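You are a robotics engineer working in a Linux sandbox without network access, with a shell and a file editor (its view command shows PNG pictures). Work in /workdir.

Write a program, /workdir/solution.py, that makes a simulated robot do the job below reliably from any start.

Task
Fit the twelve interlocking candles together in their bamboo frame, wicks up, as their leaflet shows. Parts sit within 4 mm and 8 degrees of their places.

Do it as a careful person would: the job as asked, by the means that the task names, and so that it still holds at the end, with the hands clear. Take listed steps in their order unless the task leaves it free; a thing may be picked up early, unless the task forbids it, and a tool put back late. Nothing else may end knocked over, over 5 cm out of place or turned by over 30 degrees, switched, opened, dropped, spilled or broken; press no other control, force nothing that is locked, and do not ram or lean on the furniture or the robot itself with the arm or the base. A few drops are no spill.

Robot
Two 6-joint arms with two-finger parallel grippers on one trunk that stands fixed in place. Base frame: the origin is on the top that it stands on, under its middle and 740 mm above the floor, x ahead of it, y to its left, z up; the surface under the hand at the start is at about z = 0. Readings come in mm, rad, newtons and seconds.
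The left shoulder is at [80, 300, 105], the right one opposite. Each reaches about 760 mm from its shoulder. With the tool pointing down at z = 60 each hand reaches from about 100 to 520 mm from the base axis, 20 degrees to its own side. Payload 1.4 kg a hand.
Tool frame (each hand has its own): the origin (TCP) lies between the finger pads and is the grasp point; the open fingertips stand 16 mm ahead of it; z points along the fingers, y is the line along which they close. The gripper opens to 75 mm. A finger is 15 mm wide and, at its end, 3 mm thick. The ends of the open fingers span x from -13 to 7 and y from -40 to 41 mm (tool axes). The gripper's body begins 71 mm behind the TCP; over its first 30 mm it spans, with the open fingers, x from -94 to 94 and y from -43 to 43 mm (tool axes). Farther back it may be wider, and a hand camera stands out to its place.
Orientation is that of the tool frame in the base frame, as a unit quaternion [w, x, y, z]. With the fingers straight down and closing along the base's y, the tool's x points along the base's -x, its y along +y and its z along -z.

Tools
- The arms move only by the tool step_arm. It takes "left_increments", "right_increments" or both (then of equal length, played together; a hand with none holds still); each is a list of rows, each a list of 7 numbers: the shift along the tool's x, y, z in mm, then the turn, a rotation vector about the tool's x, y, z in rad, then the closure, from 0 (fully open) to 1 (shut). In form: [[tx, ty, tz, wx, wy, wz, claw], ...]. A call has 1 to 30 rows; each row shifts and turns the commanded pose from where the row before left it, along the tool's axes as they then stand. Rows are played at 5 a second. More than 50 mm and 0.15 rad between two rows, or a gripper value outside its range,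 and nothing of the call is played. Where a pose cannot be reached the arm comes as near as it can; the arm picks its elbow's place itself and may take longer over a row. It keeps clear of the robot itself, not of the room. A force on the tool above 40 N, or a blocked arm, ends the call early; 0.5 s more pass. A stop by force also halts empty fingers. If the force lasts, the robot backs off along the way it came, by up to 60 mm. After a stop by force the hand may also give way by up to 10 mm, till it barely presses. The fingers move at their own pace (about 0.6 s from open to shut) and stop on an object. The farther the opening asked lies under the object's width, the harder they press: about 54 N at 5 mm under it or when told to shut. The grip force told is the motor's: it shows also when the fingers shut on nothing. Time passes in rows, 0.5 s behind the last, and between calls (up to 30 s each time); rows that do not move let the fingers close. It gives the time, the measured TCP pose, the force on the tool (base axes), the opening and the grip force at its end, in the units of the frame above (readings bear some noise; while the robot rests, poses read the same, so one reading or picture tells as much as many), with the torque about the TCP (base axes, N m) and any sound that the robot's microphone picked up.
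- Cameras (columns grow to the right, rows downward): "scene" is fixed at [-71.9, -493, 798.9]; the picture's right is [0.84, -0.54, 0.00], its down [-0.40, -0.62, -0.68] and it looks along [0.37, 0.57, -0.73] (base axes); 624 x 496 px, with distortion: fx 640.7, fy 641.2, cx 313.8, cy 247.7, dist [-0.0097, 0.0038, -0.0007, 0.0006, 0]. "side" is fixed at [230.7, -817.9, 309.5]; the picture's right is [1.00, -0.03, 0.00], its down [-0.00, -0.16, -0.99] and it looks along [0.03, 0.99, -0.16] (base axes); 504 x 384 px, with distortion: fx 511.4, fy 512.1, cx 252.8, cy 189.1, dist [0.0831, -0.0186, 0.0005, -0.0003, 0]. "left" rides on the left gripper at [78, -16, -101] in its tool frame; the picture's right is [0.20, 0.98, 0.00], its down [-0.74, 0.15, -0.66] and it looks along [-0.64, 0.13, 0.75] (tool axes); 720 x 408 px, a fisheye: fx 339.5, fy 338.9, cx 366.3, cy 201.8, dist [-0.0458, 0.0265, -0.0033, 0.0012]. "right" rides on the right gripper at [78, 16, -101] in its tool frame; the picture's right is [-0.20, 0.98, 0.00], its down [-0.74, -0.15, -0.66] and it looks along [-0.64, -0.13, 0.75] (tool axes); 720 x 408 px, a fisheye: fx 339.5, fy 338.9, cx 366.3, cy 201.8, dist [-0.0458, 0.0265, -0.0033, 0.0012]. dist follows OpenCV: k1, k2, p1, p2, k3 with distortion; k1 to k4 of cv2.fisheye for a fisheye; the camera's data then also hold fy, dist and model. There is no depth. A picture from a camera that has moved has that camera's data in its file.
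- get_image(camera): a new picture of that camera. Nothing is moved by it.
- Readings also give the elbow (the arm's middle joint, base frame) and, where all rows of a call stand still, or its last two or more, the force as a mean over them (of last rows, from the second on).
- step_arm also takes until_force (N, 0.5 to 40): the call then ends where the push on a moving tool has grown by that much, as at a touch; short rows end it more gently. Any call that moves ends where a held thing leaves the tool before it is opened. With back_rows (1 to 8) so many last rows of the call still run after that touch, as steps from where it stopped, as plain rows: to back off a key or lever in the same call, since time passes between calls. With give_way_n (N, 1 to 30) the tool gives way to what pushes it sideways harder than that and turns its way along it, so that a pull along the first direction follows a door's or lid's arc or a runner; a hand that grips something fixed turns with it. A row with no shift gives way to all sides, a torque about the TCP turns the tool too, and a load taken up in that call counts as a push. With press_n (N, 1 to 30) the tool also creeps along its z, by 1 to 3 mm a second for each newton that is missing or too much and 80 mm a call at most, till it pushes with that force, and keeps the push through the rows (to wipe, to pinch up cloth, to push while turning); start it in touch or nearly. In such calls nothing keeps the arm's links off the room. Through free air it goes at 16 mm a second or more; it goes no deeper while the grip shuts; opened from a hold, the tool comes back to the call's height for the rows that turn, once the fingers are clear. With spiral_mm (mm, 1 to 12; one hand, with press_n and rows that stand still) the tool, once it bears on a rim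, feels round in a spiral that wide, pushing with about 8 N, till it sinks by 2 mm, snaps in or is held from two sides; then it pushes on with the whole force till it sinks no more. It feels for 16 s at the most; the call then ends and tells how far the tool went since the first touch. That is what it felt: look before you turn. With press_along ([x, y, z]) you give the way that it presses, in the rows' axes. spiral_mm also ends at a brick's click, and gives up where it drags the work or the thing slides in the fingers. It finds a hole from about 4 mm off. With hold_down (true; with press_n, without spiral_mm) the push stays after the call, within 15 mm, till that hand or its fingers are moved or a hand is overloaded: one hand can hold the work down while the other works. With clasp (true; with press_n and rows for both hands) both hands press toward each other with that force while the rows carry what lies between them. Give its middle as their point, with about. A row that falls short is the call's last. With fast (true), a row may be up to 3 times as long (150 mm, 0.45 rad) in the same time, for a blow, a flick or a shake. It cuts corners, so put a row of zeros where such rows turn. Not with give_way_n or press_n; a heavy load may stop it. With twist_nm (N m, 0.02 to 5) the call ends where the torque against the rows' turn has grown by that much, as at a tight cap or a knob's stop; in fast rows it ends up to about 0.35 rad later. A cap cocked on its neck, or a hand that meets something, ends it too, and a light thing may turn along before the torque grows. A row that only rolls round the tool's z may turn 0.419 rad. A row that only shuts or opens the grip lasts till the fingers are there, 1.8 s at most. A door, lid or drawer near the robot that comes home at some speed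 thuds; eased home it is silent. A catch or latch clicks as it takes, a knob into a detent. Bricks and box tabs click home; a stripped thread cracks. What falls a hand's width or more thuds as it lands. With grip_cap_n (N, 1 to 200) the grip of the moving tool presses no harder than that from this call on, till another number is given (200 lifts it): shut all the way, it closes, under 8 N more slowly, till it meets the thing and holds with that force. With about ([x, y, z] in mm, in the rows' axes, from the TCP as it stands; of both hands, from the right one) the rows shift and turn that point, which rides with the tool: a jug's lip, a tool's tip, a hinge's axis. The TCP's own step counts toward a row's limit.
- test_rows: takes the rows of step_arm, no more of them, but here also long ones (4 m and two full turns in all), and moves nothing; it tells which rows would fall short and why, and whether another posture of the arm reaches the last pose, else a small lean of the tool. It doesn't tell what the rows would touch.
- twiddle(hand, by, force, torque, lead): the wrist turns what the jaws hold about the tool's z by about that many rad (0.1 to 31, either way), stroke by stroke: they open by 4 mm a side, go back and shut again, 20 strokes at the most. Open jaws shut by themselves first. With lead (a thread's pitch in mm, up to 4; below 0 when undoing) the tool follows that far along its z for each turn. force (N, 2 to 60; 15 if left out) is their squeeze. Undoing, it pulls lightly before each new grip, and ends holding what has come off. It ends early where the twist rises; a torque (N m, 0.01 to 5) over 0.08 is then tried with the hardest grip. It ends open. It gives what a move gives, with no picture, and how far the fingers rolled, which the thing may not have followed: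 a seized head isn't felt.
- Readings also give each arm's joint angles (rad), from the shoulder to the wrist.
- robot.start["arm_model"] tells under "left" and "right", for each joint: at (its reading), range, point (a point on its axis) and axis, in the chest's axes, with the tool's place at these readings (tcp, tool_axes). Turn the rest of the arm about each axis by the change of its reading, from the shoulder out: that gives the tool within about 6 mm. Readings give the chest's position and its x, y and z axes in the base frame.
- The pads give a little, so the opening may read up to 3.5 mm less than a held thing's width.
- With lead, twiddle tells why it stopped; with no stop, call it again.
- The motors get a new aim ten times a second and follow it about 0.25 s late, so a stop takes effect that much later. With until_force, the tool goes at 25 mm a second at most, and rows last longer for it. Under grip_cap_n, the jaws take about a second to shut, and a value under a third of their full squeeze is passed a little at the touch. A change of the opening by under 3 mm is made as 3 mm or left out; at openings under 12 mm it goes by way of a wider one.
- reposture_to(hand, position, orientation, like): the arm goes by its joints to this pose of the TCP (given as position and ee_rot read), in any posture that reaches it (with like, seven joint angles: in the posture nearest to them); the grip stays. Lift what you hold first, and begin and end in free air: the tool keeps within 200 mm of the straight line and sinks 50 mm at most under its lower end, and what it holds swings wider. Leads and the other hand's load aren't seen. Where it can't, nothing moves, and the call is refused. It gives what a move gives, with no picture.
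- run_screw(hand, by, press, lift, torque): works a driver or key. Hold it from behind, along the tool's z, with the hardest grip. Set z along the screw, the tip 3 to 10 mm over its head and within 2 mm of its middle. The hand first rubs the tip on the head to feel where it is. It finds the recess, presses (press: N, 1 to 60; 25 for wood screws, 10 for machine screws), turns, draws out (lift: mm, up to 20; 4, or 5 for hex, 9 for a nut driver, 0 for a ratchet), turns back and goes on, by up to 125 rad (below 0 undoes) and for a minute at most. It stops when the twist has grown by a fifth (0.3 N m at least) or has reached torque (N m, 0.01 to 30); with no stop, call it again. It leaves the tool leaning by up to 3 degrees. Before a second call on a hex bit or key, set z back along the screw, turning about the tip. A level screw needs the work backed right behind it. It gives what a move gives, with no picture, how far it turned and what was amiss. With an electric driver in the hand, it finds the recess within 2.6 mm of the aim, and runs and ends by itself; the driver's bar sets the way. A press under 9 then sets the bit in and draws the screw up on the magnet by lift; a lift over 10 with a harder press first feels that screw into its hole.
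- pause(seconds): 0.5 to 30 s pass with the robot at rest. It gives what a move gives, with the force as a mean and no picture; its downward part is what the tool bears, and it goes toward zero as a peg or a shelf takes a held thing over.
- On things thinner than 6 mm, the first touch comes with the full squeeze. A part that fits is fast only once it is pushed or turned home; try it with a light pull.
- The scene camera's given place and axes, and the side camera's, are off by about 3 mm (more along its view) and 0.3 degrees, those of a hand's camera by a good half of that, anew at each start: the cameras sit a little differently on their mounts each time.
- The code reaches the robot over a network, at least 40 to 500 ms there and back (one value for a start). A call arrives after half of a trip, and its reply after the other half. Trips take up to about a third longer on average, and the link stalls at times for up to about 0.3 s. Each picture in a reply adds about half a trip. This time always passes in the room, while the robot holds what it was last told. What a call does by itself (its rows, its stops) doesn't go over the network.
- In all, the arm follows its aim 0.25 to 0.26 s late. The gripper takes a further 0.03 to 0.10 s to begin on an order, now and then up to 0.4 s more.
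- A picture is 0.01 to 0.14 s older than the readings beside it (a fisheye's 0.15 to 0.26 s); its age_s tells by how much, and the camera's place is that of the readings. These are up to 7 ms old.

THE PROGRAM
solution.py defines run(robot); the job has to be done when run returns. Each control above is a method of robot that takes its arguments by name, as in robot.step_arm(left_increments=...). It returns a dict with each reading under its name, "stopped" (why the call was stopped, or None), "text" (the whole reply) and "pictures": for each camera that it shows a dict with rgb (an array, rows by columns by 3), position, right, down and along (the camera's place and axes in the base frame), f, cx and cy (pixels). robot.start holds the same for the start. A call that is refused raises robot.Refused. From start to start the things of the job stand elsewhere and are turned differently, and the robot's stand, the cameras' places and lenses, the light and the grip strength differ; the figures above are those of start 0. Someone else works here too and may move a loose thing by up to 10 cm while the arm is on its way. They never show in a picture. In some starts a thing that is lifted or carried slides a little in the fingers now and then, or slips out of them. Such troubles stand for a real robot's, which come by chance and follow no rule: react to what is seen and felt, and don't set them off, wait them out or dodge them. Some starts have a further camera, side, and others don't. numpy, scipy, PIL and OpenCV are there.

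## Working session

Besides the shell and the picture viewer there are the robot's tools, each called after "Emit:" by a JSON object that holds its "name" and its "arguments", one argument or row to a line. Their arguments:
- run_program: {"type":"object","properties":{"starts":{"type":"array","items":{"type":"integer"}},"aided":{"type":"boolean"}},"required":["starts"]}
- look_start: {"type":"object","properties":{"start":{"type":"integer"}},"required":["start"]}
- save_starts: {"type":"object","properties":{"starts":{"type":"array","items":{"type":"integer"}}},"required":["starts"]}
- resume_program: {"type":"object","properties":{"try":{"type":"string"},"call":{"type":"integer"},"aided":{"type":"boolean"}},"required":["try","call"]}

Start 0 reads:
clock: 0.0
left_position: [399.8, 297.5, 117.6]
left_ee_rot: [0.004, -0.003, 1.0, -0.003]
left_ft_force: [-0.1, -0.2, 0.2]
left_torque: [0.02, 0.03, 0.0]
left_width: 75.0
left_finger_force: 0.1
left_joint angles: [0.003, 0.429, 0.0, 1.33, 1.374, 1.566, 0.009]
left_elbow: [190.0, 299.1, 345.0]
right_position: [397.4, -297.7, 131.6]
right_ee_rot: [-0.002, 0.003, 1.0, 0.003]
right_ft_force: [-0.3, 0.7, -1.2]
right_torque: [0.02, -0.02, 0.01]
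right_width: 75.0
right_finger_force: 0.1
right_joint angles: [0.003, 0.435, 0.0, 1.267, 1.442, 1.566, 0.009]
right_elbow: [190.9, -300.0, 344.1]
chest position: [0.0, 0.1, 105.0]
chest axes: [[1.0, 0.0, 0.0], [0.0, 1.0, 0.0], [0.0, 0.0, 1.0]]
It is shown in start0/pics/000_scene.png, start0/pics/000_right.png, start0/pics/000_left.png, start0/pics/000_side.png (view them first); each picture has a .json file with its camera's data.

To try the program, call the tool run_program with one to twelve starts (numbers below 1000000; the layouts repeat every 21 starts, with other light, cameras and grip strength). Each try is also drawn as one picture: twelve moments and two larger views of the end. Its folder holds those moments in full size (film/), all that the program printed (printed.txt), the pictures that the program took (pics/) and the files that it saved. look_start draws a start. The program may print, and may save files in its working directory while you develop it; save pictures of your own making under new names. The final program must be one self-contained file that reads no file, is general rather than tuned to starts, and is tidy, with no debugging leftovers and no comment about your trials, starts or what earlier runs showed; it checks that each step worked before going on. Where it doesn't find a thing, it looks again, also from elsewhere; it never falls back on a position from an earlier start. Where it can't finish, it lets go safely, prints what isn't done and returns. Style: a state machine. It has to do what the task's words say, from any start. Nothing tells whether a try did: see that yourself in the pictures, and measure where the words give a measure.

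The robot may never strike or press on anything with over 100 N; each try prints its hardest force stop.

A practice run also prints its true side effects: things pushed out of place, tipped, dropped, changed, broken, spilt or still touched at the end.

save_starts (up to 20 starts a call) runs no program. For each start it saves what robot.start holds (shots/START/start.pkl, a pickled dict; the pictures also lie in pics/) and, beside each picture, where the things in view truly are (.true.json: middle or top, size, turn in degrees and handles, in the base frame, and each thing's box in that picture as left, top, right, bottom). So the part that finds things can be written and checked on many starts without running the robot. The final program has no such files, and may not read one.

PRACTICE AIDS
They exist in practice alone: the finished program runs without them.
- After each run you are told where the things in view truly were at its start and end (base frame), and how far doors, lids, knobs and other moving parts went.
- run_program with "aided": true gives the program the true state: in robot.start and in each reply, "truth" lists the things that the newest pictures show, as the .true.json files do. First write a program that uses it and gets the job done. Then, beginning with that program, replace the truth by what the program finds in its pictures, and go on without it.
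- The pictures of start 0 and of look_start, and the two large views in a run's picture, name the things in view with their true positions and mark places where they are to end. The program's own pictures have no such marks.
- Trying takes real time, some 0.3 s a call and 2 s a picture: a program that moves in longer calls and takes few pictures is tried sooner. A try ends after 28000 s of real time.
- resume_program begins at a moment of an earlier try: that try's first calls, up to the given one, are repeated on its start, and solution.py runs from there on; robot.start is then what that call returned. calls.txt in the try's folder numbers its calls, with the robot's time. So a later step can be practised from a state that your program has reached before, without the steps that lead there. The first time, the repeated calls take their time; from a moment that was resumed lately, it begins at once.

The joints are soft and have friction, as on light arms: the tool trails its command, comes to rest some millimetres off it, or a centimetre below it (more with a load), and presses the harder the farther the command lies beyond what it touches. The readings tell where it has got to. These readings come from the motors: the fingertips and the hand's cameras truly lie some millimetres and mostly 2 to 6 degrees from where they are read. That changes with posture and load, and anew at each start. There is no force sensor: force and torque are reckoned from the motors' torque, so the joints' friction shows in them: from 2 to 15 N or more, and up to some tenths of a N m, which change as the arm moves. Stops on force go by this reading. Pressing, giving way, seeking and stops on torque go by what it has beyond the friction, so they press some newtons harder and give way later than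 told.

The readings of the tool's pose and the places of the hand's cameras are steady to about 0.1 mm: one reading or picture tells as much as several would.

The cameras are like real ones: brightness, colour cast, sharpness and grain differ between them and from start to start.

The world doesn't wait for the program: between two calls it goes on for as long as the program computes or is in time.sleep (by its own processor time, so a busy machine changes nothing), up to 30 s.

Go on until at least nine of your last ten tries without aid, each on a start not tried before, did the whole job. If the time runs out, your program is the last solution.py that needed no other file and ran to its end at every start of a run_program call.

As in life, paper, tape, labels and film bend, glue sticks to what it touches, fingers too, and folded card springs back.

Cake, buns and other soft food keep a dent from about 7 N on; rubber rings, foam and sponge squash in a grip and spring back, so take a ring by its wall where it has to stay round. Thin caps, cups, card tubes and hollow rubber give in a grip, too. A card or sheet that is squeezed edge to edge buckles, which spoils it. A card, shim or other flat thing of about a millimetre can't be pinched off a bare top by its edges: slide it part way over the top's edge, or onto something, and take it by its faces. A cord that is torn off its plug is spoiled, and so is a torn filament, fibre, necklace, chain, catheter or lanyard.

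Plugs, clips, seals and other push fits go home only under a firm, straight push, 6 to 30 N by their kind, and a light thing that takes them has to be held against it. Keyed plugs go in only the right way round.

```bash
cd /workdir; ls -laR . | head -50; nproc; free -g; python3 -c "import cv2, scipy, numpy; print(cv2.__version__, scipy.__version__, numpy.__version__)"; python3 --version; pip list 2>/dev/null
```

```text
.:
total 16
drwxr-xr-x  4 agent agent 4096 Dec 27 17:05 .
drwxr-xr-x 22 root  root  4096 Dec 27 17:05 ..
drwxr-xr-x  2 agent agent 4096 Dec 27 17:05 pics
drwxr-xr-x  3 agent agent 4096 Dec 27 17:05 start0

./pics:
total 8
drwxr-xr-x 2 agent agent 4096 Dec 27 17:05 .
drwxr-xr-x 4 agent agent 4096 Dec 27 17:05 ..

./start0:
total 12
drwxr-xr-x 3 agent agent 4096 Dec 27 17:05 .
drwxr-xr-x 4 agent agent 4096 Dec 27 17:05 ..
drwxr-xr-x 2 agent agent 4096 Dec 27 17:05 pics

./start0/pics:
total 1516
drwxr-xr-x 2 agent agent   4096 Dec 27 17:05 .
drwxr-xr-x 3 agent agent   4096 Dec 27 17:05 ..
-rw-r--r-- 1 agent agent    269 Jan  1  1970 000_left.json
-rw-r--r-- 1 agent agent 355320 Jan  1  1970 000_left.png
-rw-r--r-- 1 agent agent    274 Jan  1  1970 000_right.json
-rw-r--r-- 1 agent agent 447290 Jan  1  1970 000_right.png
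-rw-r--r-- 1 agent agent    273 Jan  1  1970 000_scene.json
-rw-r--r-- 1 agent agent 453136 Jan  1  1970 000_scene.png
-rw-r--r-- 1 agent agent    274 Jan  1  1970 000_side.json
-rw-r--r-- 1 agent agent 262339 Jan  1  1970 000_side.png
2
               total        used        free      shared  buff/cache   available
Mem:               3           0           3           0           0           3
Swap:              0           0           0
4.12.0 1.16.1 2.3.5
Python 3.13.15
```

View /workdir/start0/pics/000_scene.png

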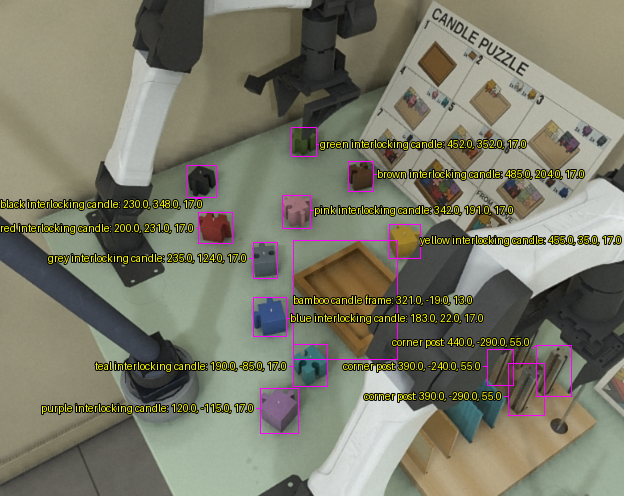

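View /workdir/start0/pics/000_right.png

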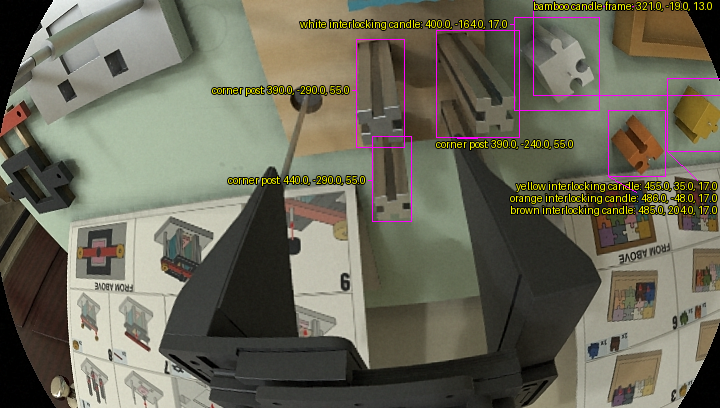

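View /workdir/start0/pics/000_left.png

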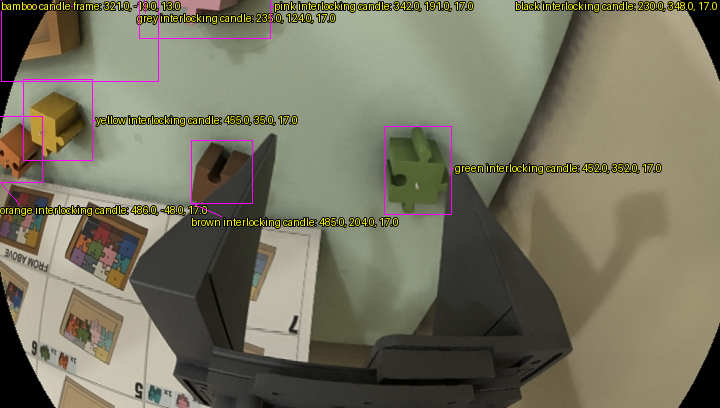

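View /workdir/start0/pics/000_side.png

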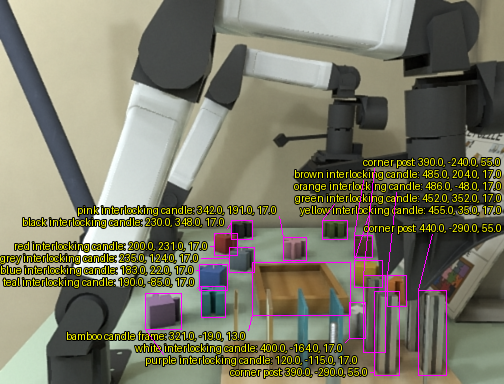

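Emit:
{"name": "save_starts", "arguments": {
  "starts": [0,1,2,3,4,5,6,7,8,9,10,11,12,13,14,15,16,17,18,19]
}}

```text
shots/0: start.pkl, pics/000_scene.true.json, pics/000_right.true.json, pics/000_left.true.json, pics/000_side.true.json
shots/1: start.pkl, pics/000_scene.true.json, pics/000_right.true.json, pics/000_left.true.json, pics/000_side.true.json
shots/2: start.pkl, pics/000_scene.true.json, pics/000_right.true.json, pics/000_left.true.json, pics/000_side.true.json
shots/3: start.pkl, pics/000_scene.true.json, pics/000_right.true.json, pics/000_left.true.json, pics/000_side.true.json
shots/4: start.pkl, pics/000_scene.true.json, pics/000_right.true.json, pics/000_left.true.json, pics/000_side.true.json
shots/5: start.pkl, pics/000_scene.true.json, pics/000_right.true.json, pics/000_left.true.json, pics/000_side.true.json
shots/6: start.pkl, pics/000_scene.true.json, pics/000_right.true.json, pics/000_left.true.json, pics/000_side.true.json
shots/7: start.pkl, pics/000_scene.true.json, pics/000_right.true.json, pics/000_left.true.json, pics/000_side.true.json
shots/8: start.pkl, pics/000_scene.true.json, pics/000_right.true.json, pics/000_left.true.json, pics/000_side.true.json
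shots/9: start.pkl, pics/000_scene.true.json, pics/000_right.true.json, pics/000_left.true.json, pics/000_side.true.json
shots/10: start.pkl, pics/000_scene.true.json, pics/000_right.true.json, pics/000_left.true.json, pics/000_side.true.json
shots/11: start.pkl, pics/000_scene.true.json, pics/000_right.true.json, pics/000_left.true.json, pics/000_side.true.json
shots/12: start.pkl, pics/000_scene.true.json, pics/000_right.true.json, pics/000_left.true.json, pics/000_side.true.json
shots/13: start.pkl, pics/000_scene.true.json, pics/000_right.true.json, pics/000_left.true.json, pics/000_side.true.json
shots/14: start.pkl, pics/000_scene.true.json, pics/000_right.true.json, pics/000_left.true.json, pics/000_side.true.json
shots/15: start.pkl, pics/000_scene.true.json, pics/000_right.true.json, pics/000_left.true.json, pics/000_side.true.json
shots/16: start.pkl, pics/000_scene.true.json, pics/000_right.true.json, pics/000_left.true.json, pics/000_side.true.json
shots/17: start.pkl, pics/000_scene.true.json, pics/000_right.true.json, pics/000_left.true.json, pics/000_side.true.json
shots/18: start.pkl, pics/000_scene.true.json, pics/000_right.true.json, pics/000_left.true.json, pics/000_side.true.json
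shots/19: start.pkl, pics/000_scene.true.json, pics/000_right.true.json, pics/000_left.true.json, pics/000_side.true.json
```

```bash
cd /workdir; cat start0/pics/*.json; ls -R shots | head -40
```

```text
{"position": [321.0, 282.3, 217.9], "right": [-0.2072, 0.9783, -0.0075], "down": [0.731, 0.16, 0.6635], "along": [0.6502, 0.132, -0.7482], "f": 339.5, "cx": 366.3, "cy": 201.8, "fy": 338.9, "dist": [-0.0458, 0.0265, -0.0033, 0.0012], "model": "fisheye", "age_s": 0.187}{"position": [320.5, -281.7, 232.0], "right": [0.2087, 0.9779, 0.0033], "down": [0.7385, -0.1598, 0.6551], "along": [0.6411, -0.1343, -0.7556], "f": 339.5, "cx": 366.3, "cy": 201.8, "fy": 338.9, "dist": [-0.0458, 0.0265, -0.0033, 0.0012], "model": "fisheye", "age_s": 0.237}{"position": [-71.9, -493.0, 798.9], "right": [0.8391, -0.544, 0.0], "down": [-0.399, -0.6154, -0.6798], "along": [0.3698, 0.5704, -0.7334], "f": 640.7, "cx": 313.8, "cy": 247.7, "fy": 641.2, "dist": [-0.0097, 0.0038, -0.0007, 0.0006, 0], "model": "radial", "age_s": 0.086}{"position": [230.7, -817.9, 309.5], "right": [0.9997, -0.0254, 0.0], "down": [-0.0042, -0.1647, -0.9863], "along": [0.0251, 0.986, -0.1648], "f": 511.4, "cx": 252.8, "cy": 189.1, "fy": 512.1, "dist": [0.0831, -0.0186, 0.0005, -0.0003, 0], "model": "radial", "age_s": 0.103}shots:
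0
1
10
11
12
13
14
15
16
17
18
19
2
3
4
5
6
7
8
9

shots/0:
pics
start.pkl

shots/0/pics:
000_left.json
000_left.png
000_left.true.json
000_right.json
000_right.png
000_right.true.json
000_scene.json
000_scene.png
000_scene.true.json
000_side.json
000_side.png
000_side.true.json
```

```bash
cd /workdir; cat shots/0/pics/000_scene.true.json; echo; python3 -c "
import pickle
d=pickle.load(open('shots/0/start.pkl','rb'))
for k,v in d.items():
    if k=='pictures':
        for c,p in v.items(): print(c,{a:(b.shape if hasattr(b,'shape') else b) for a,b in p.items()})
    else: print(k,':',v)
"
```

```text
{"time_s": 0.0, "things": [{"name": "bamboo candle frame", "centre": [321.0, -19.0, 13.0], "size": [169.0, 133.0, 26.0], "yaw": 92.0, "tilt": 0, "foot_top_z": [0.0, 26.0], "box": [293, 240, 397, 359]}, {"name": "yellow interlocking candle", "centre": [455.0, 35.0, 17.0], "size": [46.0, 46.0, 34.0], "yaw": 72.0, "tilt": 0, "foot_top_z": [0.0, 34.0], "box": [389, 224, 420, 258]}, {"name": "white interlocking candle", "centre": [400.0, -164.0, 17.0], "size": [46.0, 35.0, 34.0], "yaw": -145.0, "tilt": 0, "foot_top_z": [0.0, 34.0]}, {"name": "grey interlocking candle", "centre": [235.0, 124.0, 17.0], "size": [35.0, 46.0, 34.0], "yaw": 155.0, "tilt": 0, "foot_top_z": [0.0, 34.0], "box": [253, 242, 277, 278]}, {"name": "purple interlocking candle", "centre": [120.0, -115.0, 17.0], "size": [46.0, 46.0, 34.0], "yaw": -160.0, "tilt": 0, "foot_top_z": [0.0, 34.0], "box": [260, 388, 298, 433]}, {"name": "teal interlocking candle", "centre": [190.0, -85.0, 17.0], "size": [35.0, 35.0, 34.0], "yaw": -178.0, "tilt": 0, "foot_top_z": [0.0, 34.0], "box": [293, 344, 327, 386]}, {"name": "pink interlocking candle", "centre": [342.0, 191.0, 17.0], "size": [46.0, 56.0, 34.0], "yaw": 176.0, "tilt":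 0, "foot_top_z": [0.0, 34.0], "box": [282, 195, 310, 228]}, {"name": "green interlocking candle", "centre": [452.0, 352.0, 17.0], "size": [56.0, 46.0, 34.0], "yaw": -173.0, "tilt": 0, "foot_top_z": [0.0, 34.0], "box": [291, 127, 316, 156]}, {"name": "orange interlocking candle", "centre": [486.0, -48.0, 17.0], "size": [35.0, 35.0, 34.0], "yaw": 144.0, "tilt": 0, "foot_top_z": [0.0, 34.0]}, {"name": "blue interlocking candle", "centre": [183.0, 22.0, 17.0], "size": [46.0, 46.0, 34.0], "yaw": 71.0, "tilt": 0, "foot_top_z": [0.0, 34.0], "box": [253, 297, 286, 336]}, {"name": "brown interlocking candle", "centre": [485.0, 204.0, 17.0], "size": [35.0, 35.0, 34.0], "yaw": -13.0, "tilt": 0, "foot_top_z": [0.0, 34.0], "box": [348, 161, 373, 191]}, {"name": "red interlocking candle", "centre": [200.0, 231.0, 17.0], "size": [56.0, 35.0, 34.0], "yaw": -45.0, "tilt": 0, "foot_top_z": [0.0, 34.0], "box": [198, 212, 232, 243]}, {"name": "black interlocking candle", "centre": [230.0, 348.0, 17.0], "size": [35.0, 46.0, 34.0], "yaw": 120.0, "tilt": 0, "foot_top_z": [0.0, 34.0], "box": [187, 165, 216, 197]}, {"name": "corner post", "centre": [390.0, -290.0, 55.0], "size": [18.0, 18.0, 100.0], "yaw": -90.0, "tilt": 0, "foot_top_z": [5.0, 105.0], "box": [508, 363, 544, 415]}, {"name": "corner post", "centre": [440.0, -290.0, 55.0], "size": [18.0, 18.0, 100.0], "yaw": -90.0, "tilt": 0, "foot_top_z": [5.0, 105.0], "box": [536, 345, 571, 396]}, {"name": "corner post", "centre": [390.0, -240.0, 55.0], "size": [18.0, 18.0, 100.0], "yaw": -90.0, "tilt": 0, "foot_top_z": [5.0, 105.0], "box": [487, 349, 513, 385]}]}
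stopped : None
text : clock: 0.0
left_position: [399.8, 297.5, 117.6]
left_ee_rot: [0.004, -0.003, 1.0, -0.003]
left_ft_force: [-0.1, -0.2, 0.2]
left_torque: [0.02, 0.03, 0.0]
left_width: 75.0
left_finger_force: 0.1
left_joint angles: [0.003, 0.429, 0.0, 1.33, 1.374, 1.566, 0.009]
left_elbow: [190.0, 299.1, 345.0]
right_position: [397.4, -297.7, 131.6]
right_ee_rot: [-0.002, 0.003, 1.0, 0.003]
right_ft_force: [-0.3, 0.7, -1.2]
right_torque: [0.02, -0.02, 0.01]
right_width: 75.0
right_finger_force: 0.1
right_joint angles: [0.003, 0.435, 0.0, 1.267, 1.442, 1.566, 0.009]
right_elbow: [190.9, -300.0, 344.1]
chest position: [0.0, 0.1, 105.0]
chest axes: [[1.0, 0.0, 0.0], [0.0, 1.0, 0.0], [0.0, 0.0, 1.0]]
clock : 0.0
left_position : [399.8, 297.5, 117.6]
left_ee_rot : [0.004, -0.003, 1.0, -0.003]
left_ft_force : [-0.1, -0.2, 0.2]
left_torque : [0.02, 0.03, 0.0]
left_width : 75.0
left_finger_force : 0.1
left_joint angles : [0.003, 0.429, 0.0, 1.33, 1.374, 1.566, 0.009]
left_elbow : [190.0, 299.1, 345.0]
right_position : [397.4, -297.7, 131.6]
right_ee_rot : [-0.002, 0.003, 1.0, 0.003]
right_ft_force : [-0.3, 0.7, -1.2]
right_torque : [0.02, -0.02, 0.01]
right_width : 75.0
right_finger_force : 0.1
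right_joint angles : [0.003, 0.435, 0.0, 1.267, 1.442, 1.566, 0.009]
right_elbow : [190.9, -300.0, 344.1]
chest position : [0.0, 0.1, 105.0]
chest axes : [[1.0, 0.0, 0.0], [0.0, 1.0, 0.0], [0.0, 0.0, 1.0]]
scene {'position': (3,), 'right': (3,), 'down': (3,), 'along': (3,), 'f': 640.7, 'cx': 313.8, 'cy': 247.7, 'fy': 641.2, 'dist': (5,), 'model': 'radial', 'age_s': 0.086, 'rgb': (496, 624, 3)}
right {'position': (3,), 'right': (3,), 'down': (3,), 'along': (3,), 'f': 339.5, 'cx': 366.3, 'cy': 201.8, 'fy': 338.9, 'dist': (4,), 'model': 'fisheye', 'age_s': 0.237, 'rgb': (408, 720, 3)}
left {'position': (3,), 'right': (3,), 'down': (3,), 'along': (3,), 'f': 339.5, 'cx': 366.3, 'cy': 201.8, 'fy': 338.9, 'dist': (4,), 'model': 'fisheye', 'age_s': 0.187, 'rgb': (408, 720, 3)}
side {'position': (3,), 'right': (3,), 'down': (3,), 'along': (3,), 'f': 511.4, 'cx': 252.8, 'cy': 189.1, 'fy': 512.1, 'dist': (5,), 'model': 'radial', 'age_s': 0.103, 'rgb': (384, 504, 3)}
arm_model : {'left': {'at': [0.00401, 0.42883, 0.0, 1.32977, 1.37357, 1.56591, 0.00873], 'range': [[-2.58309, 3.01942], [-1.53589, 2.05949], [0.0, 0.0], [0.03491, 3.05433], [-1.53589, 1.53589], [0.03491, 3.10669], [-2.05949, 2.05949]], 'point': [[60.0, 300.0, -40.9], [80.0, 299.9, 0.0], [80.0, 299.9, 0.0], [189.8, 299.5, 240.1], [441.7, 298.4, 253.3], [481.9, 298.3, 179.7], [442.7, 298.3, 144.0]], 'axis': [[0.0, 0.0, -1.0], [0.004, 1.0, 0.0], [0.0, 0.0, 0.0], [0.004, 1.0, 0.0], [0.004, 1.0, 0.0], [1.0, -0.004, 0.0093], [-0.0093, 0.0049, 0.9999]], 'slides': [False, False, False, False, False, False, False], 'tcp': [399.9, 297.4, 12.6], 'tool_axes': [[-0.9999, -0.0048, -0.0093], [-0.0047, 1.0, -0.0049], [0.0093, -0.0049, -0.9999]]}, 'right': {'at': [0.00332, 0.43511, 0.0, 1.26693, 1.44217, 1.56643, 0.0089], 'range': [[-2.58309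, 3.01942], [-1.53589, 2.05949], [0.0, 0.0], [0.03491, 3.05433], [-1.53589, 1.53589], [0.03491, 3.10669], [-2.05949, 2.05949]], 'point': [[60.0, -300.0, -40.9], [80.0, -299.9, 0.0], [80.0, -299.9, 0.0], [191.3, -299.5, 239.4], [442.0, -298.7, 266.9], [481.3, -298.6, 192.8], [441.7, -298.6, 157.6]], 'axis': [[0.0, 0.0, 1.0], [-0.0033, 1.0, 0.0], [0.0, 0.0, 0.0], [-0.0033, 1.0, 0.0], [-0.0033, 1.0, 0.0], [-1.0, -0.0033, 0.0027], [-0.0027, 0.0044, -1.0]], 'slides': [False, False, False, False, False, False, False], 'tcp': [397.4, -297.7, 26.7], 'tool_axes': [[-1.0, 0.0056, 0.0027], [0.0056, 1.0, 0.0044], [-0.0027, 0.0044, -1.0]]}}
```

```bash
cd /workdir; mkdir -p v; python3 -c "
import cv2, numpy as np
for g in range(2):
    ims=[cv2.resize(cv2.imread(f'shots/{i}/pics/000_scene.png'),(624,496)) for i in range(g*6,g*6+6)]
    cv2.imwrite(f'v/sc{g}.png',np.vstack([np.hstack(ims[:3]),np.hstack(ims[3:])]))
for i in range(20):
    print(i,[cv2.imread(f'shots/{i}/pics/000_{c}.png').shape for c in ['scene','left','right','side']])
"
```

```text
0 [(496, 624, 3), (408, 720, 3), (408, 720, 3), (384, 504, 3)]
1 [(496, 624, 3), (408, 720, 3), (408, 720, 3), (384, 504, 3)]
2 [(496, 624, 3), (408, 720, 3), (408, 720, 3), (384, 504, 3)]
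3 [(496, 624, 3), (408, 720, 3), (408, 720, 3), (384, 504, 3)]
4 [(496, 624, 3), (408, 720, 3), (408, 720, 3), (384, 504, 3)]
5 [(496, 624, 3), (408, 720, 3), (408, 720, 3), (384, 504, 3)]
6 [(496, 624, 3), (408, 720, 3), (408, 720, 3), (384, 504, 3)]
7 [(496, 624, 3), (408, 720, 3), (408, 720, 3), (384, 504, 3)]
8 [(496, 624, 3), (408, 720, 3), (408, 720, 3), (384, 504, 3)]
9 [(496, 624, 3), (408, 720, 3), (408, 720, 3), (384, 504, 3)]
10 [(496, 624, 3), (408, 720, 3), (408, 720, 3), (384, 504, 3)]
11 [(496, 624, 3), (408, 720, 3), (408, 720, 3), (384, 504, 3)]
12 [(496, 624, 3), (408, 720, 3), (408, 720, 3), (384, 504, 3)]
13 [(496, 624, 3), (408, 720, 3), (408, 720, 3), (384, 504, 3)]
14 [(496, 624, 3), (408, 720, 3), (408, 720, 3), (384, 504, 3)]
15 [(496, 624, 3), (408, 720, 3), (408, 720, 3), (384, 504, 3)]
16 [(496, 624, 3), (408, 720, 3), (408, 720, 3), (384, 504, 3)]
17 [(496, 624, 3), (408, 720, 3), (408, 720, 3), (384, 504, 3)]
18 [(496, 624, 3), (408, 720, 3), (408, 720, 3), (384, 504, 3)]
19 [(496, 624, 3), (408, 720, 3), (408, 720, 3), (384, 504, 3)]
```

View /workdir/v/sc0.png

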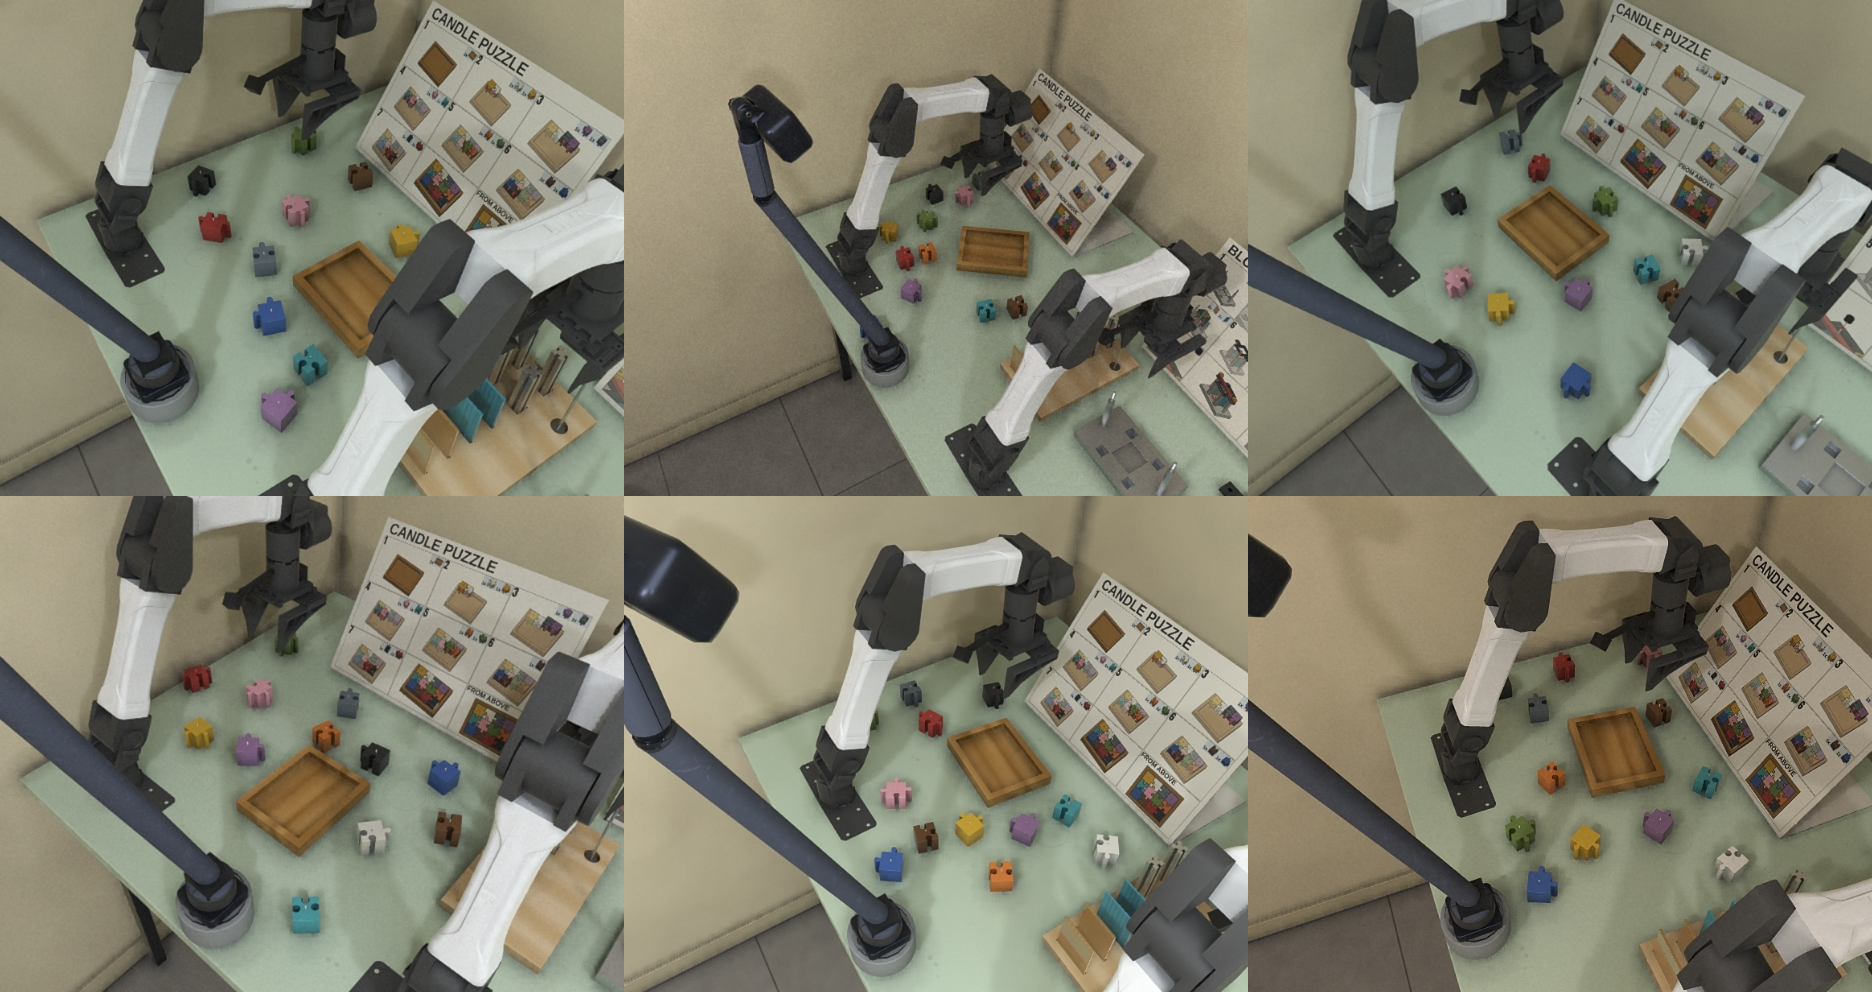

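View /workdir/v/sc1.png

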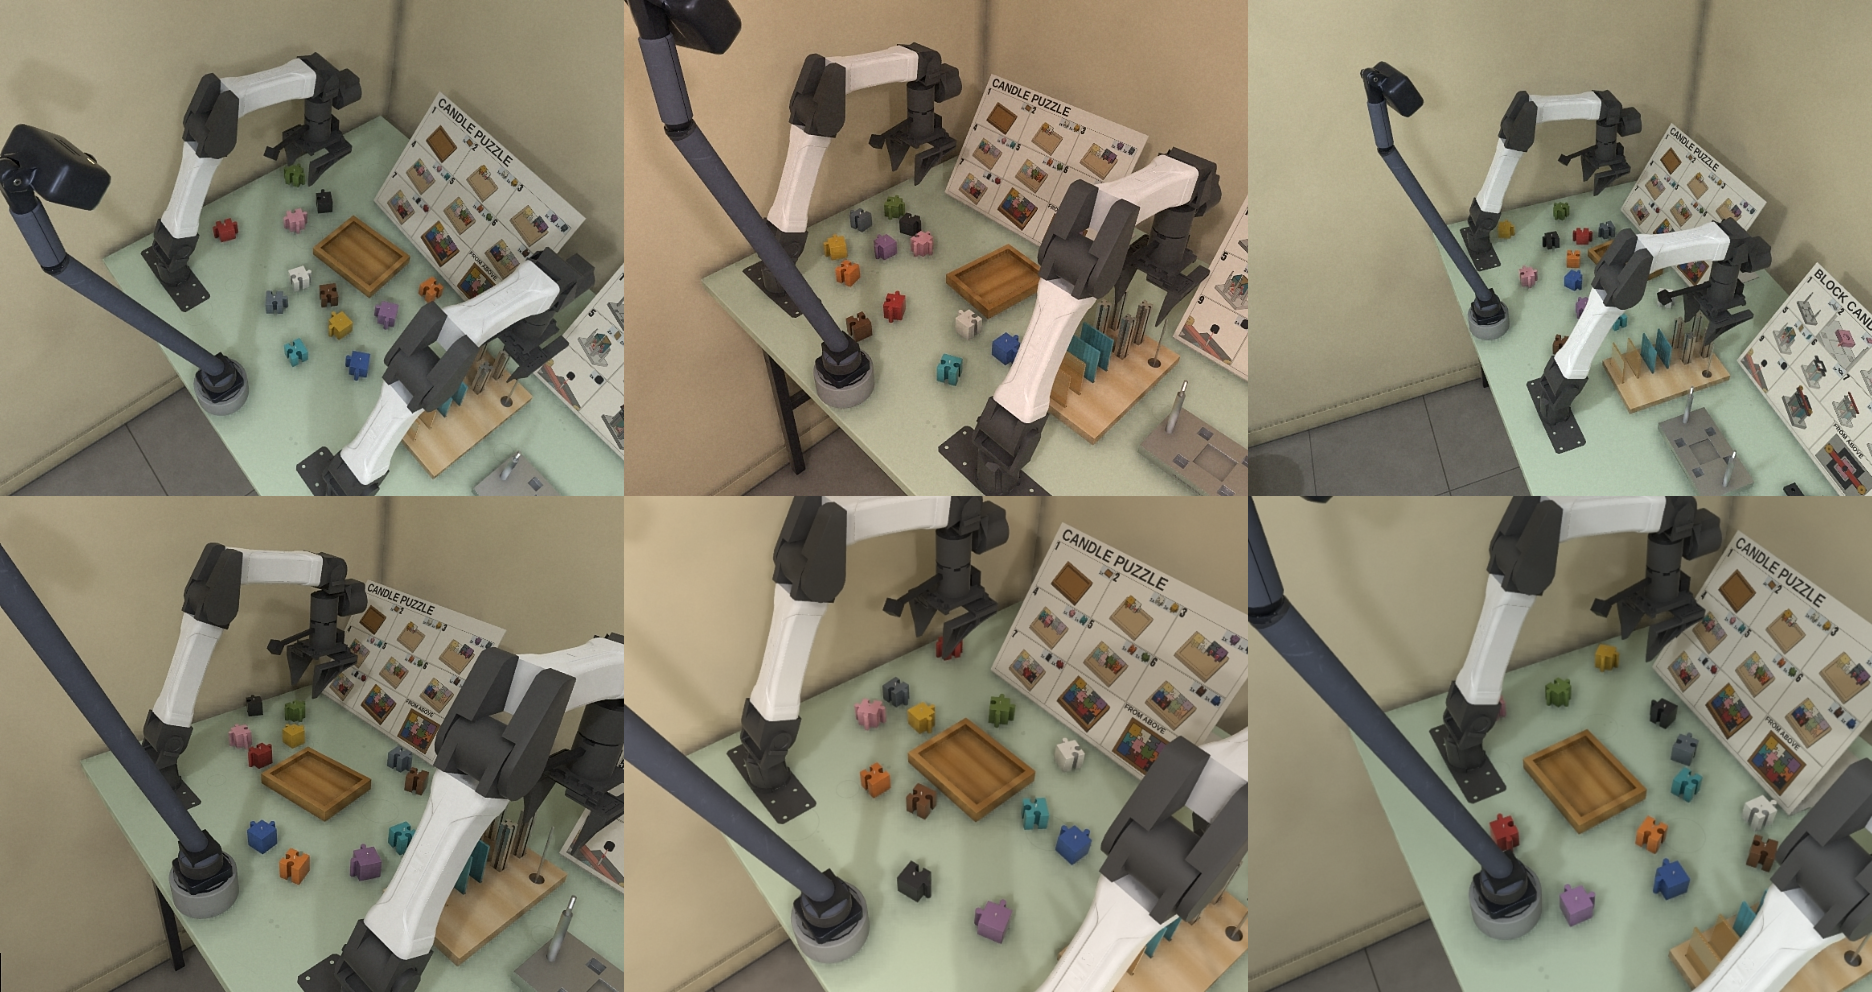

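```bash
cd /workdir; python3 -c "
import json,pickle
for i in range(20):
    T={}
    for c in ['scene','left','right','side']:
        for t in json.load(open(f'shots/{i}/pics/000_{c}.true.json'))['things']:
            T[(t['name'],tuple(t['centre']))]=t
    d=pickle.load(open(f'shots/{i}/start.pkl','rb'))
    print('==',i,list(d['pictures']),d['left_position'],d['right_position'],d['pictures']['scene']['position'])
    if i<5:
      for k,t in sorted(T.items()): print('  ',t['name'],t['centre'],t['size'],t['yaw'],t['tilt'])
    else:
      print([(t['name'],t['centre'],t['yaw']) for k,t in sorted(T.items()) if 'interlock' not in t['name']], sum('interlock' in t['name'] for t in T.values()))
"
```

```text
== 0 ['scene', 'right', 'left', 'side'] [399.8, 297.5, 117.6] [397.4, -297.7, 131.6] [ -71.9 -493.   798.9]
   bamboo candle frame [321.0, -19.0, 13.0] [169.0, 133.0, 26.0] 92.0 0
   black interlocking candle [230.0, 348.0, 17.0] [35.0, 46.0, 34.0] 120.0 0
   blue interlocking candle [183.0, 22.0, 17.0] [46.0, 46.0, 34.0] 71.0 0
   brown interlocking candle [485.0, 204.0, 17.0] [35.0, 35.0, 34.0] -13.0 0
   corner post [390.0, -290.0, 55.0] [18.0, 18.0, 100.0] -90.0 0
   corner post [390.0, -240.0, 55.0] [18.0, 18.0, 100.0] -90.0 0
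   corner post [440.0, -290.0, 55.0] [18.0, 18.0, 100.0] -90.0 0
   green interlocking candle [452.0, 352.0, 17.0] [56.0, 46.0, 34.0] -173.0 0
   grey interlocking candle [235.0, 124.0, 17.0] [35.0, 46.0, 34.0] 155.0 0
   orange interlocking candle [486.0, -48.0, 17.0] [35.0, 35.0, 34.0] 144.0 0
   pink interlocking candle [342.0, 191.0, 17.0] [46.0, 56.0, 34.0] 176.0 0
   purple interlocking candle [120.0, -115.0, 17.0] [46.0, 46.0, 34.0] -160.0 0
   red interlocking candle [200.0, 231.0, 17.0] [56.0, 35.0, 34.0] -45.0 0
   teal interlocking candle [190.0, -85.0, 17.0] [35.0, 35.0, 34.0] -178.0 0
   white interlocking candle [400.0, -164.0, 17.0] [46.0, 35.0, 34.0] -145.0 0
   yellow interlocking candle [455.0, 35.0, 17.0] [46.0, 46.0, 34.0] 72.0 0
== 1 ['scene', 'right', 'left', 'side'] [397.2, 297.3, 133.4] [397.2, -297.4, 131.7] [-289.7 -734.1 1161.4]
   bamboo candle frame [378.0, 168.0, 13.0] [169.0, 133.0, 26.0] -37.0 0
   black interlocking candle [351.0, 425.0, 17.0] [35.0, 46.0, 34.0] 1.0 0
   blue interlocking candle [10.0, 92.0, 17.0] [46.0, 46.0, 34.0] -177.0 0
   brown interlocking candle [326.0, -10.0, 17.0] [35.0, 35.0, 34.0] -99.0 0
   corner post [390.0, -190.0, 55.0] [18.0, 18.0, 100.0] -90.0 0
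   corner post [440.0, -190.0, 55.0] [18.0, 18.0, 100.0] -90.0 0
   green interlocking candle [283.0, 337.0, 17.0] [56.0, 46.0, 34.0] -41.0 0
   grey interlocking candle [495.0, 408.0, 17.0] [35.0, 46.0, 34.0] 89.0 0
   orange interlocking candle [231.0, 237.0, 17.0] [35.0, 35.0, 34.0] -8.0 0
   pink interlocking candle [416.0, 377.0, 17.0] [46.0, 56.0, 34.0] -14.0 0
   purple interlocking candle [146.0, 147.0, 17.0] [46.0, 46.0, 34.0] 120.0 0
   red interlocking candle [174.0, 248.0, 17.0] [56.0, 35.0, 34.0] -98.0 0
   teal interlocking candle [259.0, 15.0, 17.0] [35.0, 35.0, 34.0] -106.0 0
   white interlocking candle [437.0, -34.0, 17.0] [46.0, 35.0, 34.0] 9.0 0
   wick pin [415.0, -242.0, 64.0] [20.0, 20.0, 118.0] 90.0 0
   yellow interlocking candle [178.0, 349.0, 17.0] [46.0, 46.0, 34.0] -130.0 0
== 2 ['scene', 'right', 'left', 'side'] [396.4, 297.5, 132.0] [398.7, -297.5, 130.9] [-140.  -408.7  883.1]
   bamboo candle frame [331.0, 105.0, 13.0] [169.0, 133.0, 26.0] -92.0 0
   black interlocking candle [240.0, 287.0, 17.0] [35.0, 46.0, 34.0] 173.0 0
   blue interlocking candle [144.0, -147.0, 17.0] [46.0, 46.0, 34.0] -170.0 0
   brown interlocking candle [380.0, -144.0, 17.0] [35.0, 35.0, 34.0] 168.0 0
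   corner post [390.0, -290.0, 55.0] [18.0, 18.0, 100.0] -90.0 0
   corner post [390.0, -240.0, 55.0] [18.0, 18.0, 100.0] -90.0 0
   corner post [440.0, -290.0, 55.0] [18.0, 18.0, 100.0] -90.0 0
   green interlocking candle [449.0, 87.0, 17.0] [56.0, 46.0, 34.0] -109.0 0
   grey interlocking candle [433.0, 341.0, 17.0] [35.0, 46.0, 34.0] 63.0 0
   orange interlocking candle [563.0, -184.0, 17.0] [35.0, 35.0, 34.0] 46.0 0
   pink interlocking candle [129.0, 140.0, 17.0] [46.0, 56.0, 34.0] -79.0 0
   purple interlocking candle [268.0, -24.0, 17.0] [46.0, 46.0, 34.0] -169.0 0
   red interlocking candle [422.0, 242.0, 17.0] [56.0, 35.0, 34.0] 26.0 0
   teal interlocking candle [389.0, -77.0, 17.0] [35.0, 35.0, 34.0] 154.0 0
   white interlocking candle [482.0, -111.0, 17.0] [46.0, 35.0, 34.0] -46.0 0
   yellow interlocking candle [148.0, 39.0, 17.0] [46.0, 46.0, 34.0] -40.0 0
== 3 ['scene', 'right', 'left', 'side'] [399.6, 297.6, 116.7] [398.3, -297.4, 130.9] [-231.5 -380.5  739.8]
   bamboo candle frame [226.0, 46.0, 13.0] [169.0, 133.0, 26.0] 180.0 0
   black interlocking candle [364.0, 16.0, 17.0] [35.0, 46.0, 34.0] 8.0 0
   blue interlocking candle [410.0, -93.0, 17.0] [46.0, 46.0, 34.0] -8.0 0
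   brown interlocking candle [319.0, -160.0, 17.0] [35.0, 35.0, 34.0] 29.0 0
   corner post [390.0, -290.0, 55.0] [18.0, 18.0, 100.0] -90.0 0
   corner post [390.0, -240.0, 55.0] [18.0, 18.0, 100.0] -90.0 0
   corner post [440.0, -290.0, 55.0] [18.0, 18.0, 100.0] -90.0 0
   green interlocking candle [513.0, 351.0, 17.0] [56.0, 46.0, 34.0] 23.0 0
   grey interlocking candle [448.0, 136.0, 17.0] [35.0, 46.0, 34.0] 119.0 0
   orange interlocking candle [351.0, 108.0, 17.0] [35.0, 35.0, 34.0] 75.0 0
   pink interlocking candle [357.0, 272.0, 17.0] [46.0, 56.0, 34.0] 85.0 0
   purple interlocking candle [244.0, 182.0, 17.0] [46.0, 46.0, 34.0] 129.0 0
   red interlocking candle [310.0, 400.0, 17.0] [56.0, 35.0, 34.0] 160.0 0
   teal interlocking candle [72.0, -96.0, 17.0] [35.0, 35.0, 34.0] 44.0 0
   white interlocking candle [235.0, -87.0, 17.0] [46.0, 35.0, 34.0] -40.0 0
   yellow interlocking candle [206.0, 275.0, 17.0] [46.0, 46.0, 34.0] -94.0 0
== 4 ['scene', 'right', 'left', 'side'] [398.2, 297.4, 132.0] [398.2, -297.9, 131.1] [-143.2 -397.2  890. ]
   bamboo candle frame [355.0, 209.0, 13.0] [169.0, 133.0, 26.0] -96.0 0
   black interlocking candle [450.0, 358.0, 17.0] [35.0, 46.0, 34.0] 166.0 0
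   blue interlocking candle [70.0, 112.0, 17.0] [46.0, 46.0, 34.0] 55.0 0
   brown interlocking candle [148.0, 125.0, 17.0] [35.0, 35.0, 34.0] -105.0 0
   corner post [390.0, -190.0, 55.0] [18.0, 18.0, 100.0] -90.0 0
   corner post [440.0, -190.0, 55.0] [18.0, 18.0, 100.0] -90.0 0
   green interlocking candle [186.0, 439.0, 17.0] [56.0, 46.0, 34.0] 171.0 0
   grey interlocking candle [303.0, 451.0, 17.0] [35.0, 46.0, 34.0] -6.0 0
   orange interlocking candle [214.0, -2.0, 17.0] [35.0, 35.0, 34.0] -119.0 0
   pink interlocking candle [151.0, 236.0, 17.0] [46.0, 56.0, 34.0] -121.0 0
   purple interlocking candle [305.0, 58.0, 17.0] [46.0, 46.0, 34.0] -150.0 0
   red interlocking candle [295.0, 357.0, 17.0] [56.0, 35.0, 34.0] 114.0 0
   teal interlocking candle [391.0, 46.0, 17.0] [35.0, 35.0, 34.0] 111.0 0
   white interlocking candle [392.0, -55.0, 17.0] [46.0, 35.0, 34.0] -129.0 0
   wick pin [415.0, -242.0, 64.0] [20.0, 20.0, 118.0] 90.0 0
   yellow interlocking candle [225.0, 106.0, 17.0] [46.0, 46.0, 34.0] 97.0 0
== 5 ['scene', 'right', 'left', 'side'] [398.1, 297.2, 132.0] [398.0, -297.5, 131.0] [ -33.4 -436.9  922.9]
[('bamboo candle frame', [329.0, 231.0, 13.0], -97.0), ('corner post', [390.0, -190.0, 55.0], -90.0), ('corner post', [440.0, -190.0, 55.0], -90.0), ('wick pin', [415.0, -242.0, 64.0], 90.0)] 12
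== 6 ['scene', 'right', 'left', 'side'] [399.3, 297.1, 118.8] [396.9, -297.7, 131.1] [-180.7 -547.  1160.3]
[('bamboo candle frame', [414.0, 91.0, 13.0], -81.0), ('corner post', [390.0, -290.0, 55.0], -90.0), ('corner post', [390.0, -240.0, 55.0], -90.0), ('corner post', [440.0, -290.0, 55.0], -90.0)] 12
== 7 ['scene', 'right', 'left', 'side'] [399.1, 296.9, 131.6] [398.3, -297.4, 131.0] [-387.6 -656.5  874.9]
[('bamboo candle frame', [386.0, -1.0, 13.0], 174.0), ('corner post', [390.0, -290.0, 55.0], -90.0), ('corner post', [390.0, -240.0, 55.0], -90.0), ('corner post', [440.0, -290.0, 55.0], -90.0)] 12
== 8 ['scene', 'right', 'left', 'side'] [398.3, 297.4, 133.0] [398.5, -297.5, 130.8] [ -236.7 -1101.3  1203.5]
[('bamboo candle frame', [409.0, 78.0, 13.0], -80.0), ('corner post', [390.0, -290.0, 55.0], -90.0), ('corner post', [390.0, -240.0, 55.0], -90.0), ('corner post', [440.0, -290.0, 55.0], -90.0)] 12
== 9 ['scene', 'right', 'left', 'side'] [399.6, 297.2, 118.0] [399.5, -297.3, 130.6] [-205.5 -553.1  637.7]
[('bamboo candle frame', [295.0, 115.0, 13.0], -80.0), ('corner post', [390.0, -240.0, 55.0], -90.0), ('corner post', [440.0, -240.0, 55.0], -90.0), ('wick pin', [415.0, -292.0, 64.0], 90.0)] 12
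== 10 ['scene', 'right', 'left', 'side'] [398.4, 297.3, 131.6] [398.6, -297.7, 131.0] [-147.8 -419.7  793.3]
[('bamboo candle frame', [332.0, 106.0, 13.0], -87.0), ('corner post', [390.0, -290.0, 55.0], -90.0), ('corner post', [390.0, -240.0, 55.0], -90.0), ('corner post', [440.0, -290.0, 55.0], -90.0)] 12
== 11 ['scene', 'right', 'left', 'side'] [397.9, 297.4, 132.5] [399.1, -297.7, 131.3] [-160.  -457.8  815.1]
[('bamboo candle frame', [211.0, 153.0, 13.0], -85.0), ('corner post', [340.0, -240.0, 55.0], -90.0), ('corner post', [390.0, -240.0, 55.0], -90.0), ('wick pin', [365.0, -292.0, 64.0], 90.0)] 12
== 12 ['scene', 'right', 'left', 'side'] [398.8, 296.8, 129.6] [399.9, -297.6, 130.4] [ -61.4 -370.7  890.9]
[('bamboo candle frame', [320.0, 90.0, 13.0], -90.0), ('corner post', [390.0, -290.0, 55.0], -90.0), ('corner post', [390.0, -240.0, 55.0], -90.0), ('corner post', [440.0, -290.0, 55.0], -90.0)] 12
== 13 ['scene', 'right', 'left', 'side'] [398.6, 297.5, 133.1] [398.0, -297.6, 131.1] [-212.6 -464.1  615.1]
[('bamboo candle frame', [343.0, 86.0, 13.0], -91.0), ('corner post', [390.0, -290.0, 55.0], -90.0), ('corner post', [390.0, -240.0, 55.0], -90.0), ('corner post', [440.0, -290.0, 55.0], -90.0)] 12
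== 14 ['scene', 'right', 'left', 'side'] [398.7, 297.2, 132.1] [398.8, -297.4, 131.0] [ -400.8 -1068.1  1047.6]
[('bamboo candle frame', [369.0, 79.0, 13.0], -26.0), ('corner post', [390.0, -290.0, 55.0], -90.0), ('corner post', [390.0, -240.0, 55.0], -90.0), ('corner post', [440.0, -290.0, 55.0], -90.0)] 12
== 15 ['scene', 'right', 'left', 'side'] [399.0, 297.3, 131.5] [398.8, -297.6, 130.9] [-165.  -321.6  847.6]
[('bamboo candle frame', [311.0, 157.0, 13.0], 172.0), ('corner post', [390.0, -190.0, 55.0], -90.0), ('corner post', [440.0, -190.0, 55.0], -90.0), ('wick pin', [415.0, -242.0, 64.0], 90.0)] 12
== 16 ['scene', 'right', 'left', 'side'] [397.7, 297.6, 131.8] [397.8, -297.8, 130.9] [ -93.7 -409.4  861.2]
[('bamboo candle frame', [276.0, 58.0, 13.0], -179.0), ('corner post', [390.0, -290.0, 55.0], -90.0), ('corner post', [390.0, -240.0, 55.0], -90.0), ('corner post', [440.0, -290.0, 55.0], -90.0)] 12
== 17 ['scene', 'right', 'left', 'side'] [399.0, 297.3, 123.0] [398.6, -297.7, 130.7] [-199.5 -503.1  780.7]
[('bamboo candle frame', [324.0, 84.0, 13.0], -90.0), ('corner post', [390.0, -290.0, 55.0], -90.0), ('corner post', [390.0, -240.0, 55.0], -90.0), ('corner post', [440.0, -290.0, 55.0], -90.0)] 12
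== 18 ['scene', 'right', 'left', 'side'] [399.6, 297.4, 121.2] [398.9, -297.3, 131.0] [ 638.5 -413.7  820.9]
[('bamboo candle frame', [352.0, 5.0, 13.0], -174.0), ('corner post', [390.0, -290.0, 55.0], -90.0), ('corner post', [390.0, -240.0, 55.0], -90.0), ('corner post', [440.0, -290.0, 55.0], -90.0)] 12
== 19 ['scene', 'right', 'left', 'side'] [397.1, 297.3, 132.6] [397.7, -297.3, 131.2] [-182.1 -507.9  792. ]
[('bamboo candle frame', [303.0, 100.0, 13.0], -96.0), ('corner post', [390.0, -290.0, 55.0], -90.0), ('corner post', [390.0, -240.0, 55.0], -90.0), ('corner post', [440.0, -290.0, 55.0], -90.0)] 12
```

Emit:
{"name": "save_starts", "arguments": {
  "starts": [20,21,22,23,24,25,26,27,28,29,30,31,32,33,34,35,36,37,38,39]
}}

```text
shots/20: start.pkl, pics/000_scene.true.json, pics/000_right.true.json, pics/000_left.true.json, pics/000_side.true.json
shots/21: start.pkl, pics/000_scene.true.json, pics/000_right.true.json, pics/000_left.true.json, pics/000_side.true.json
shots/22: start.pkl, pics/000_scene.true.json, pics/000_right.true.json, pics/000_left.true.json, pics/000_side.true.json
shots/23: start.pkl, pics/000_scene.true.json, pics/000_right.true.json, pics/000_left.true.json, pics/000_side.true.json
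shots/24: start.pkl, pics/000_scene.true.json, pics/000_right.true.json, pics/000_left.true.json, pics/000_side.true.json
shots/25: start.pkl, pics/000_scene.true.json, pics/000_right.true.json, pics/000_left.true.json, pics/000_side.true.json
shots/26: start.pkl, pics/000_scene.true.json, pics/000_right.true.json, pics/000_left.true.json, pics/000_side.true.json
shots/27: start.pkl, pics/000_scene.true.json, pics/000_right.true.json, pics/000_left.true.json, pics/000_side.true.json
shots/28: start.pkl, pics/000_scene.true.json, pics/000_right.true.json, pics/000_left.true.json, pics/000_side.true.json
shots/29: start.pkl, pics/000_scene.true.json, pics/000_right.true.json, pics/000_left.true.json, pics/000_side.true.json
shots/30: start.pkl, pics/000_scene.true.json, pics/000_right.true.json, pics/000_left.true.json, pics/000_side.true.json
shots/31: start.pkl, pics/000_scene.true.json, pics/000_right.true.json, pics/000_left.true.json, pics/000_side.true.json
shots/32: start.pkl, pics/000_scene.true.json, pics/000_right.true.json, pics/000_left.true.json, pics/000_side.true.json
shots/33: start.pkl, pics/000_scene.true.json, pics/000_right.true.json, pics/000_left.true.json, pics/000_side.true.json
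shots/34: start.pkl, pics/000_scene.true.json, pics/000_right.true.json, pics/000_left.true.json, pics/000_side.true.json
shots/35: start.pkl, pics/000_scene.true.json, pics/000_right.true.json, pics/000_left.true.json, pics/000_side.true.json
shots/36: start.pkl, pics/000_scene.true.json, pics/000_right.true.json, pics/000_left.true.json, pics/000_side.true.json
shots/37: start.pkl, pics/000_scene.true.json, pics/000_right.true.json, pics/000_left.true.json, pics/000_side.true.json
shots/38: start.pkl, pics/000_scene.true.json, pics/000_right.true.json, pics/000_left.true.json, pics/000_side.true.json
shots/39: start.pkl, pics/000_scene.true.json, pics/000_right.true.json, pics/000_left.true.json, pics/000_side.true.json
```

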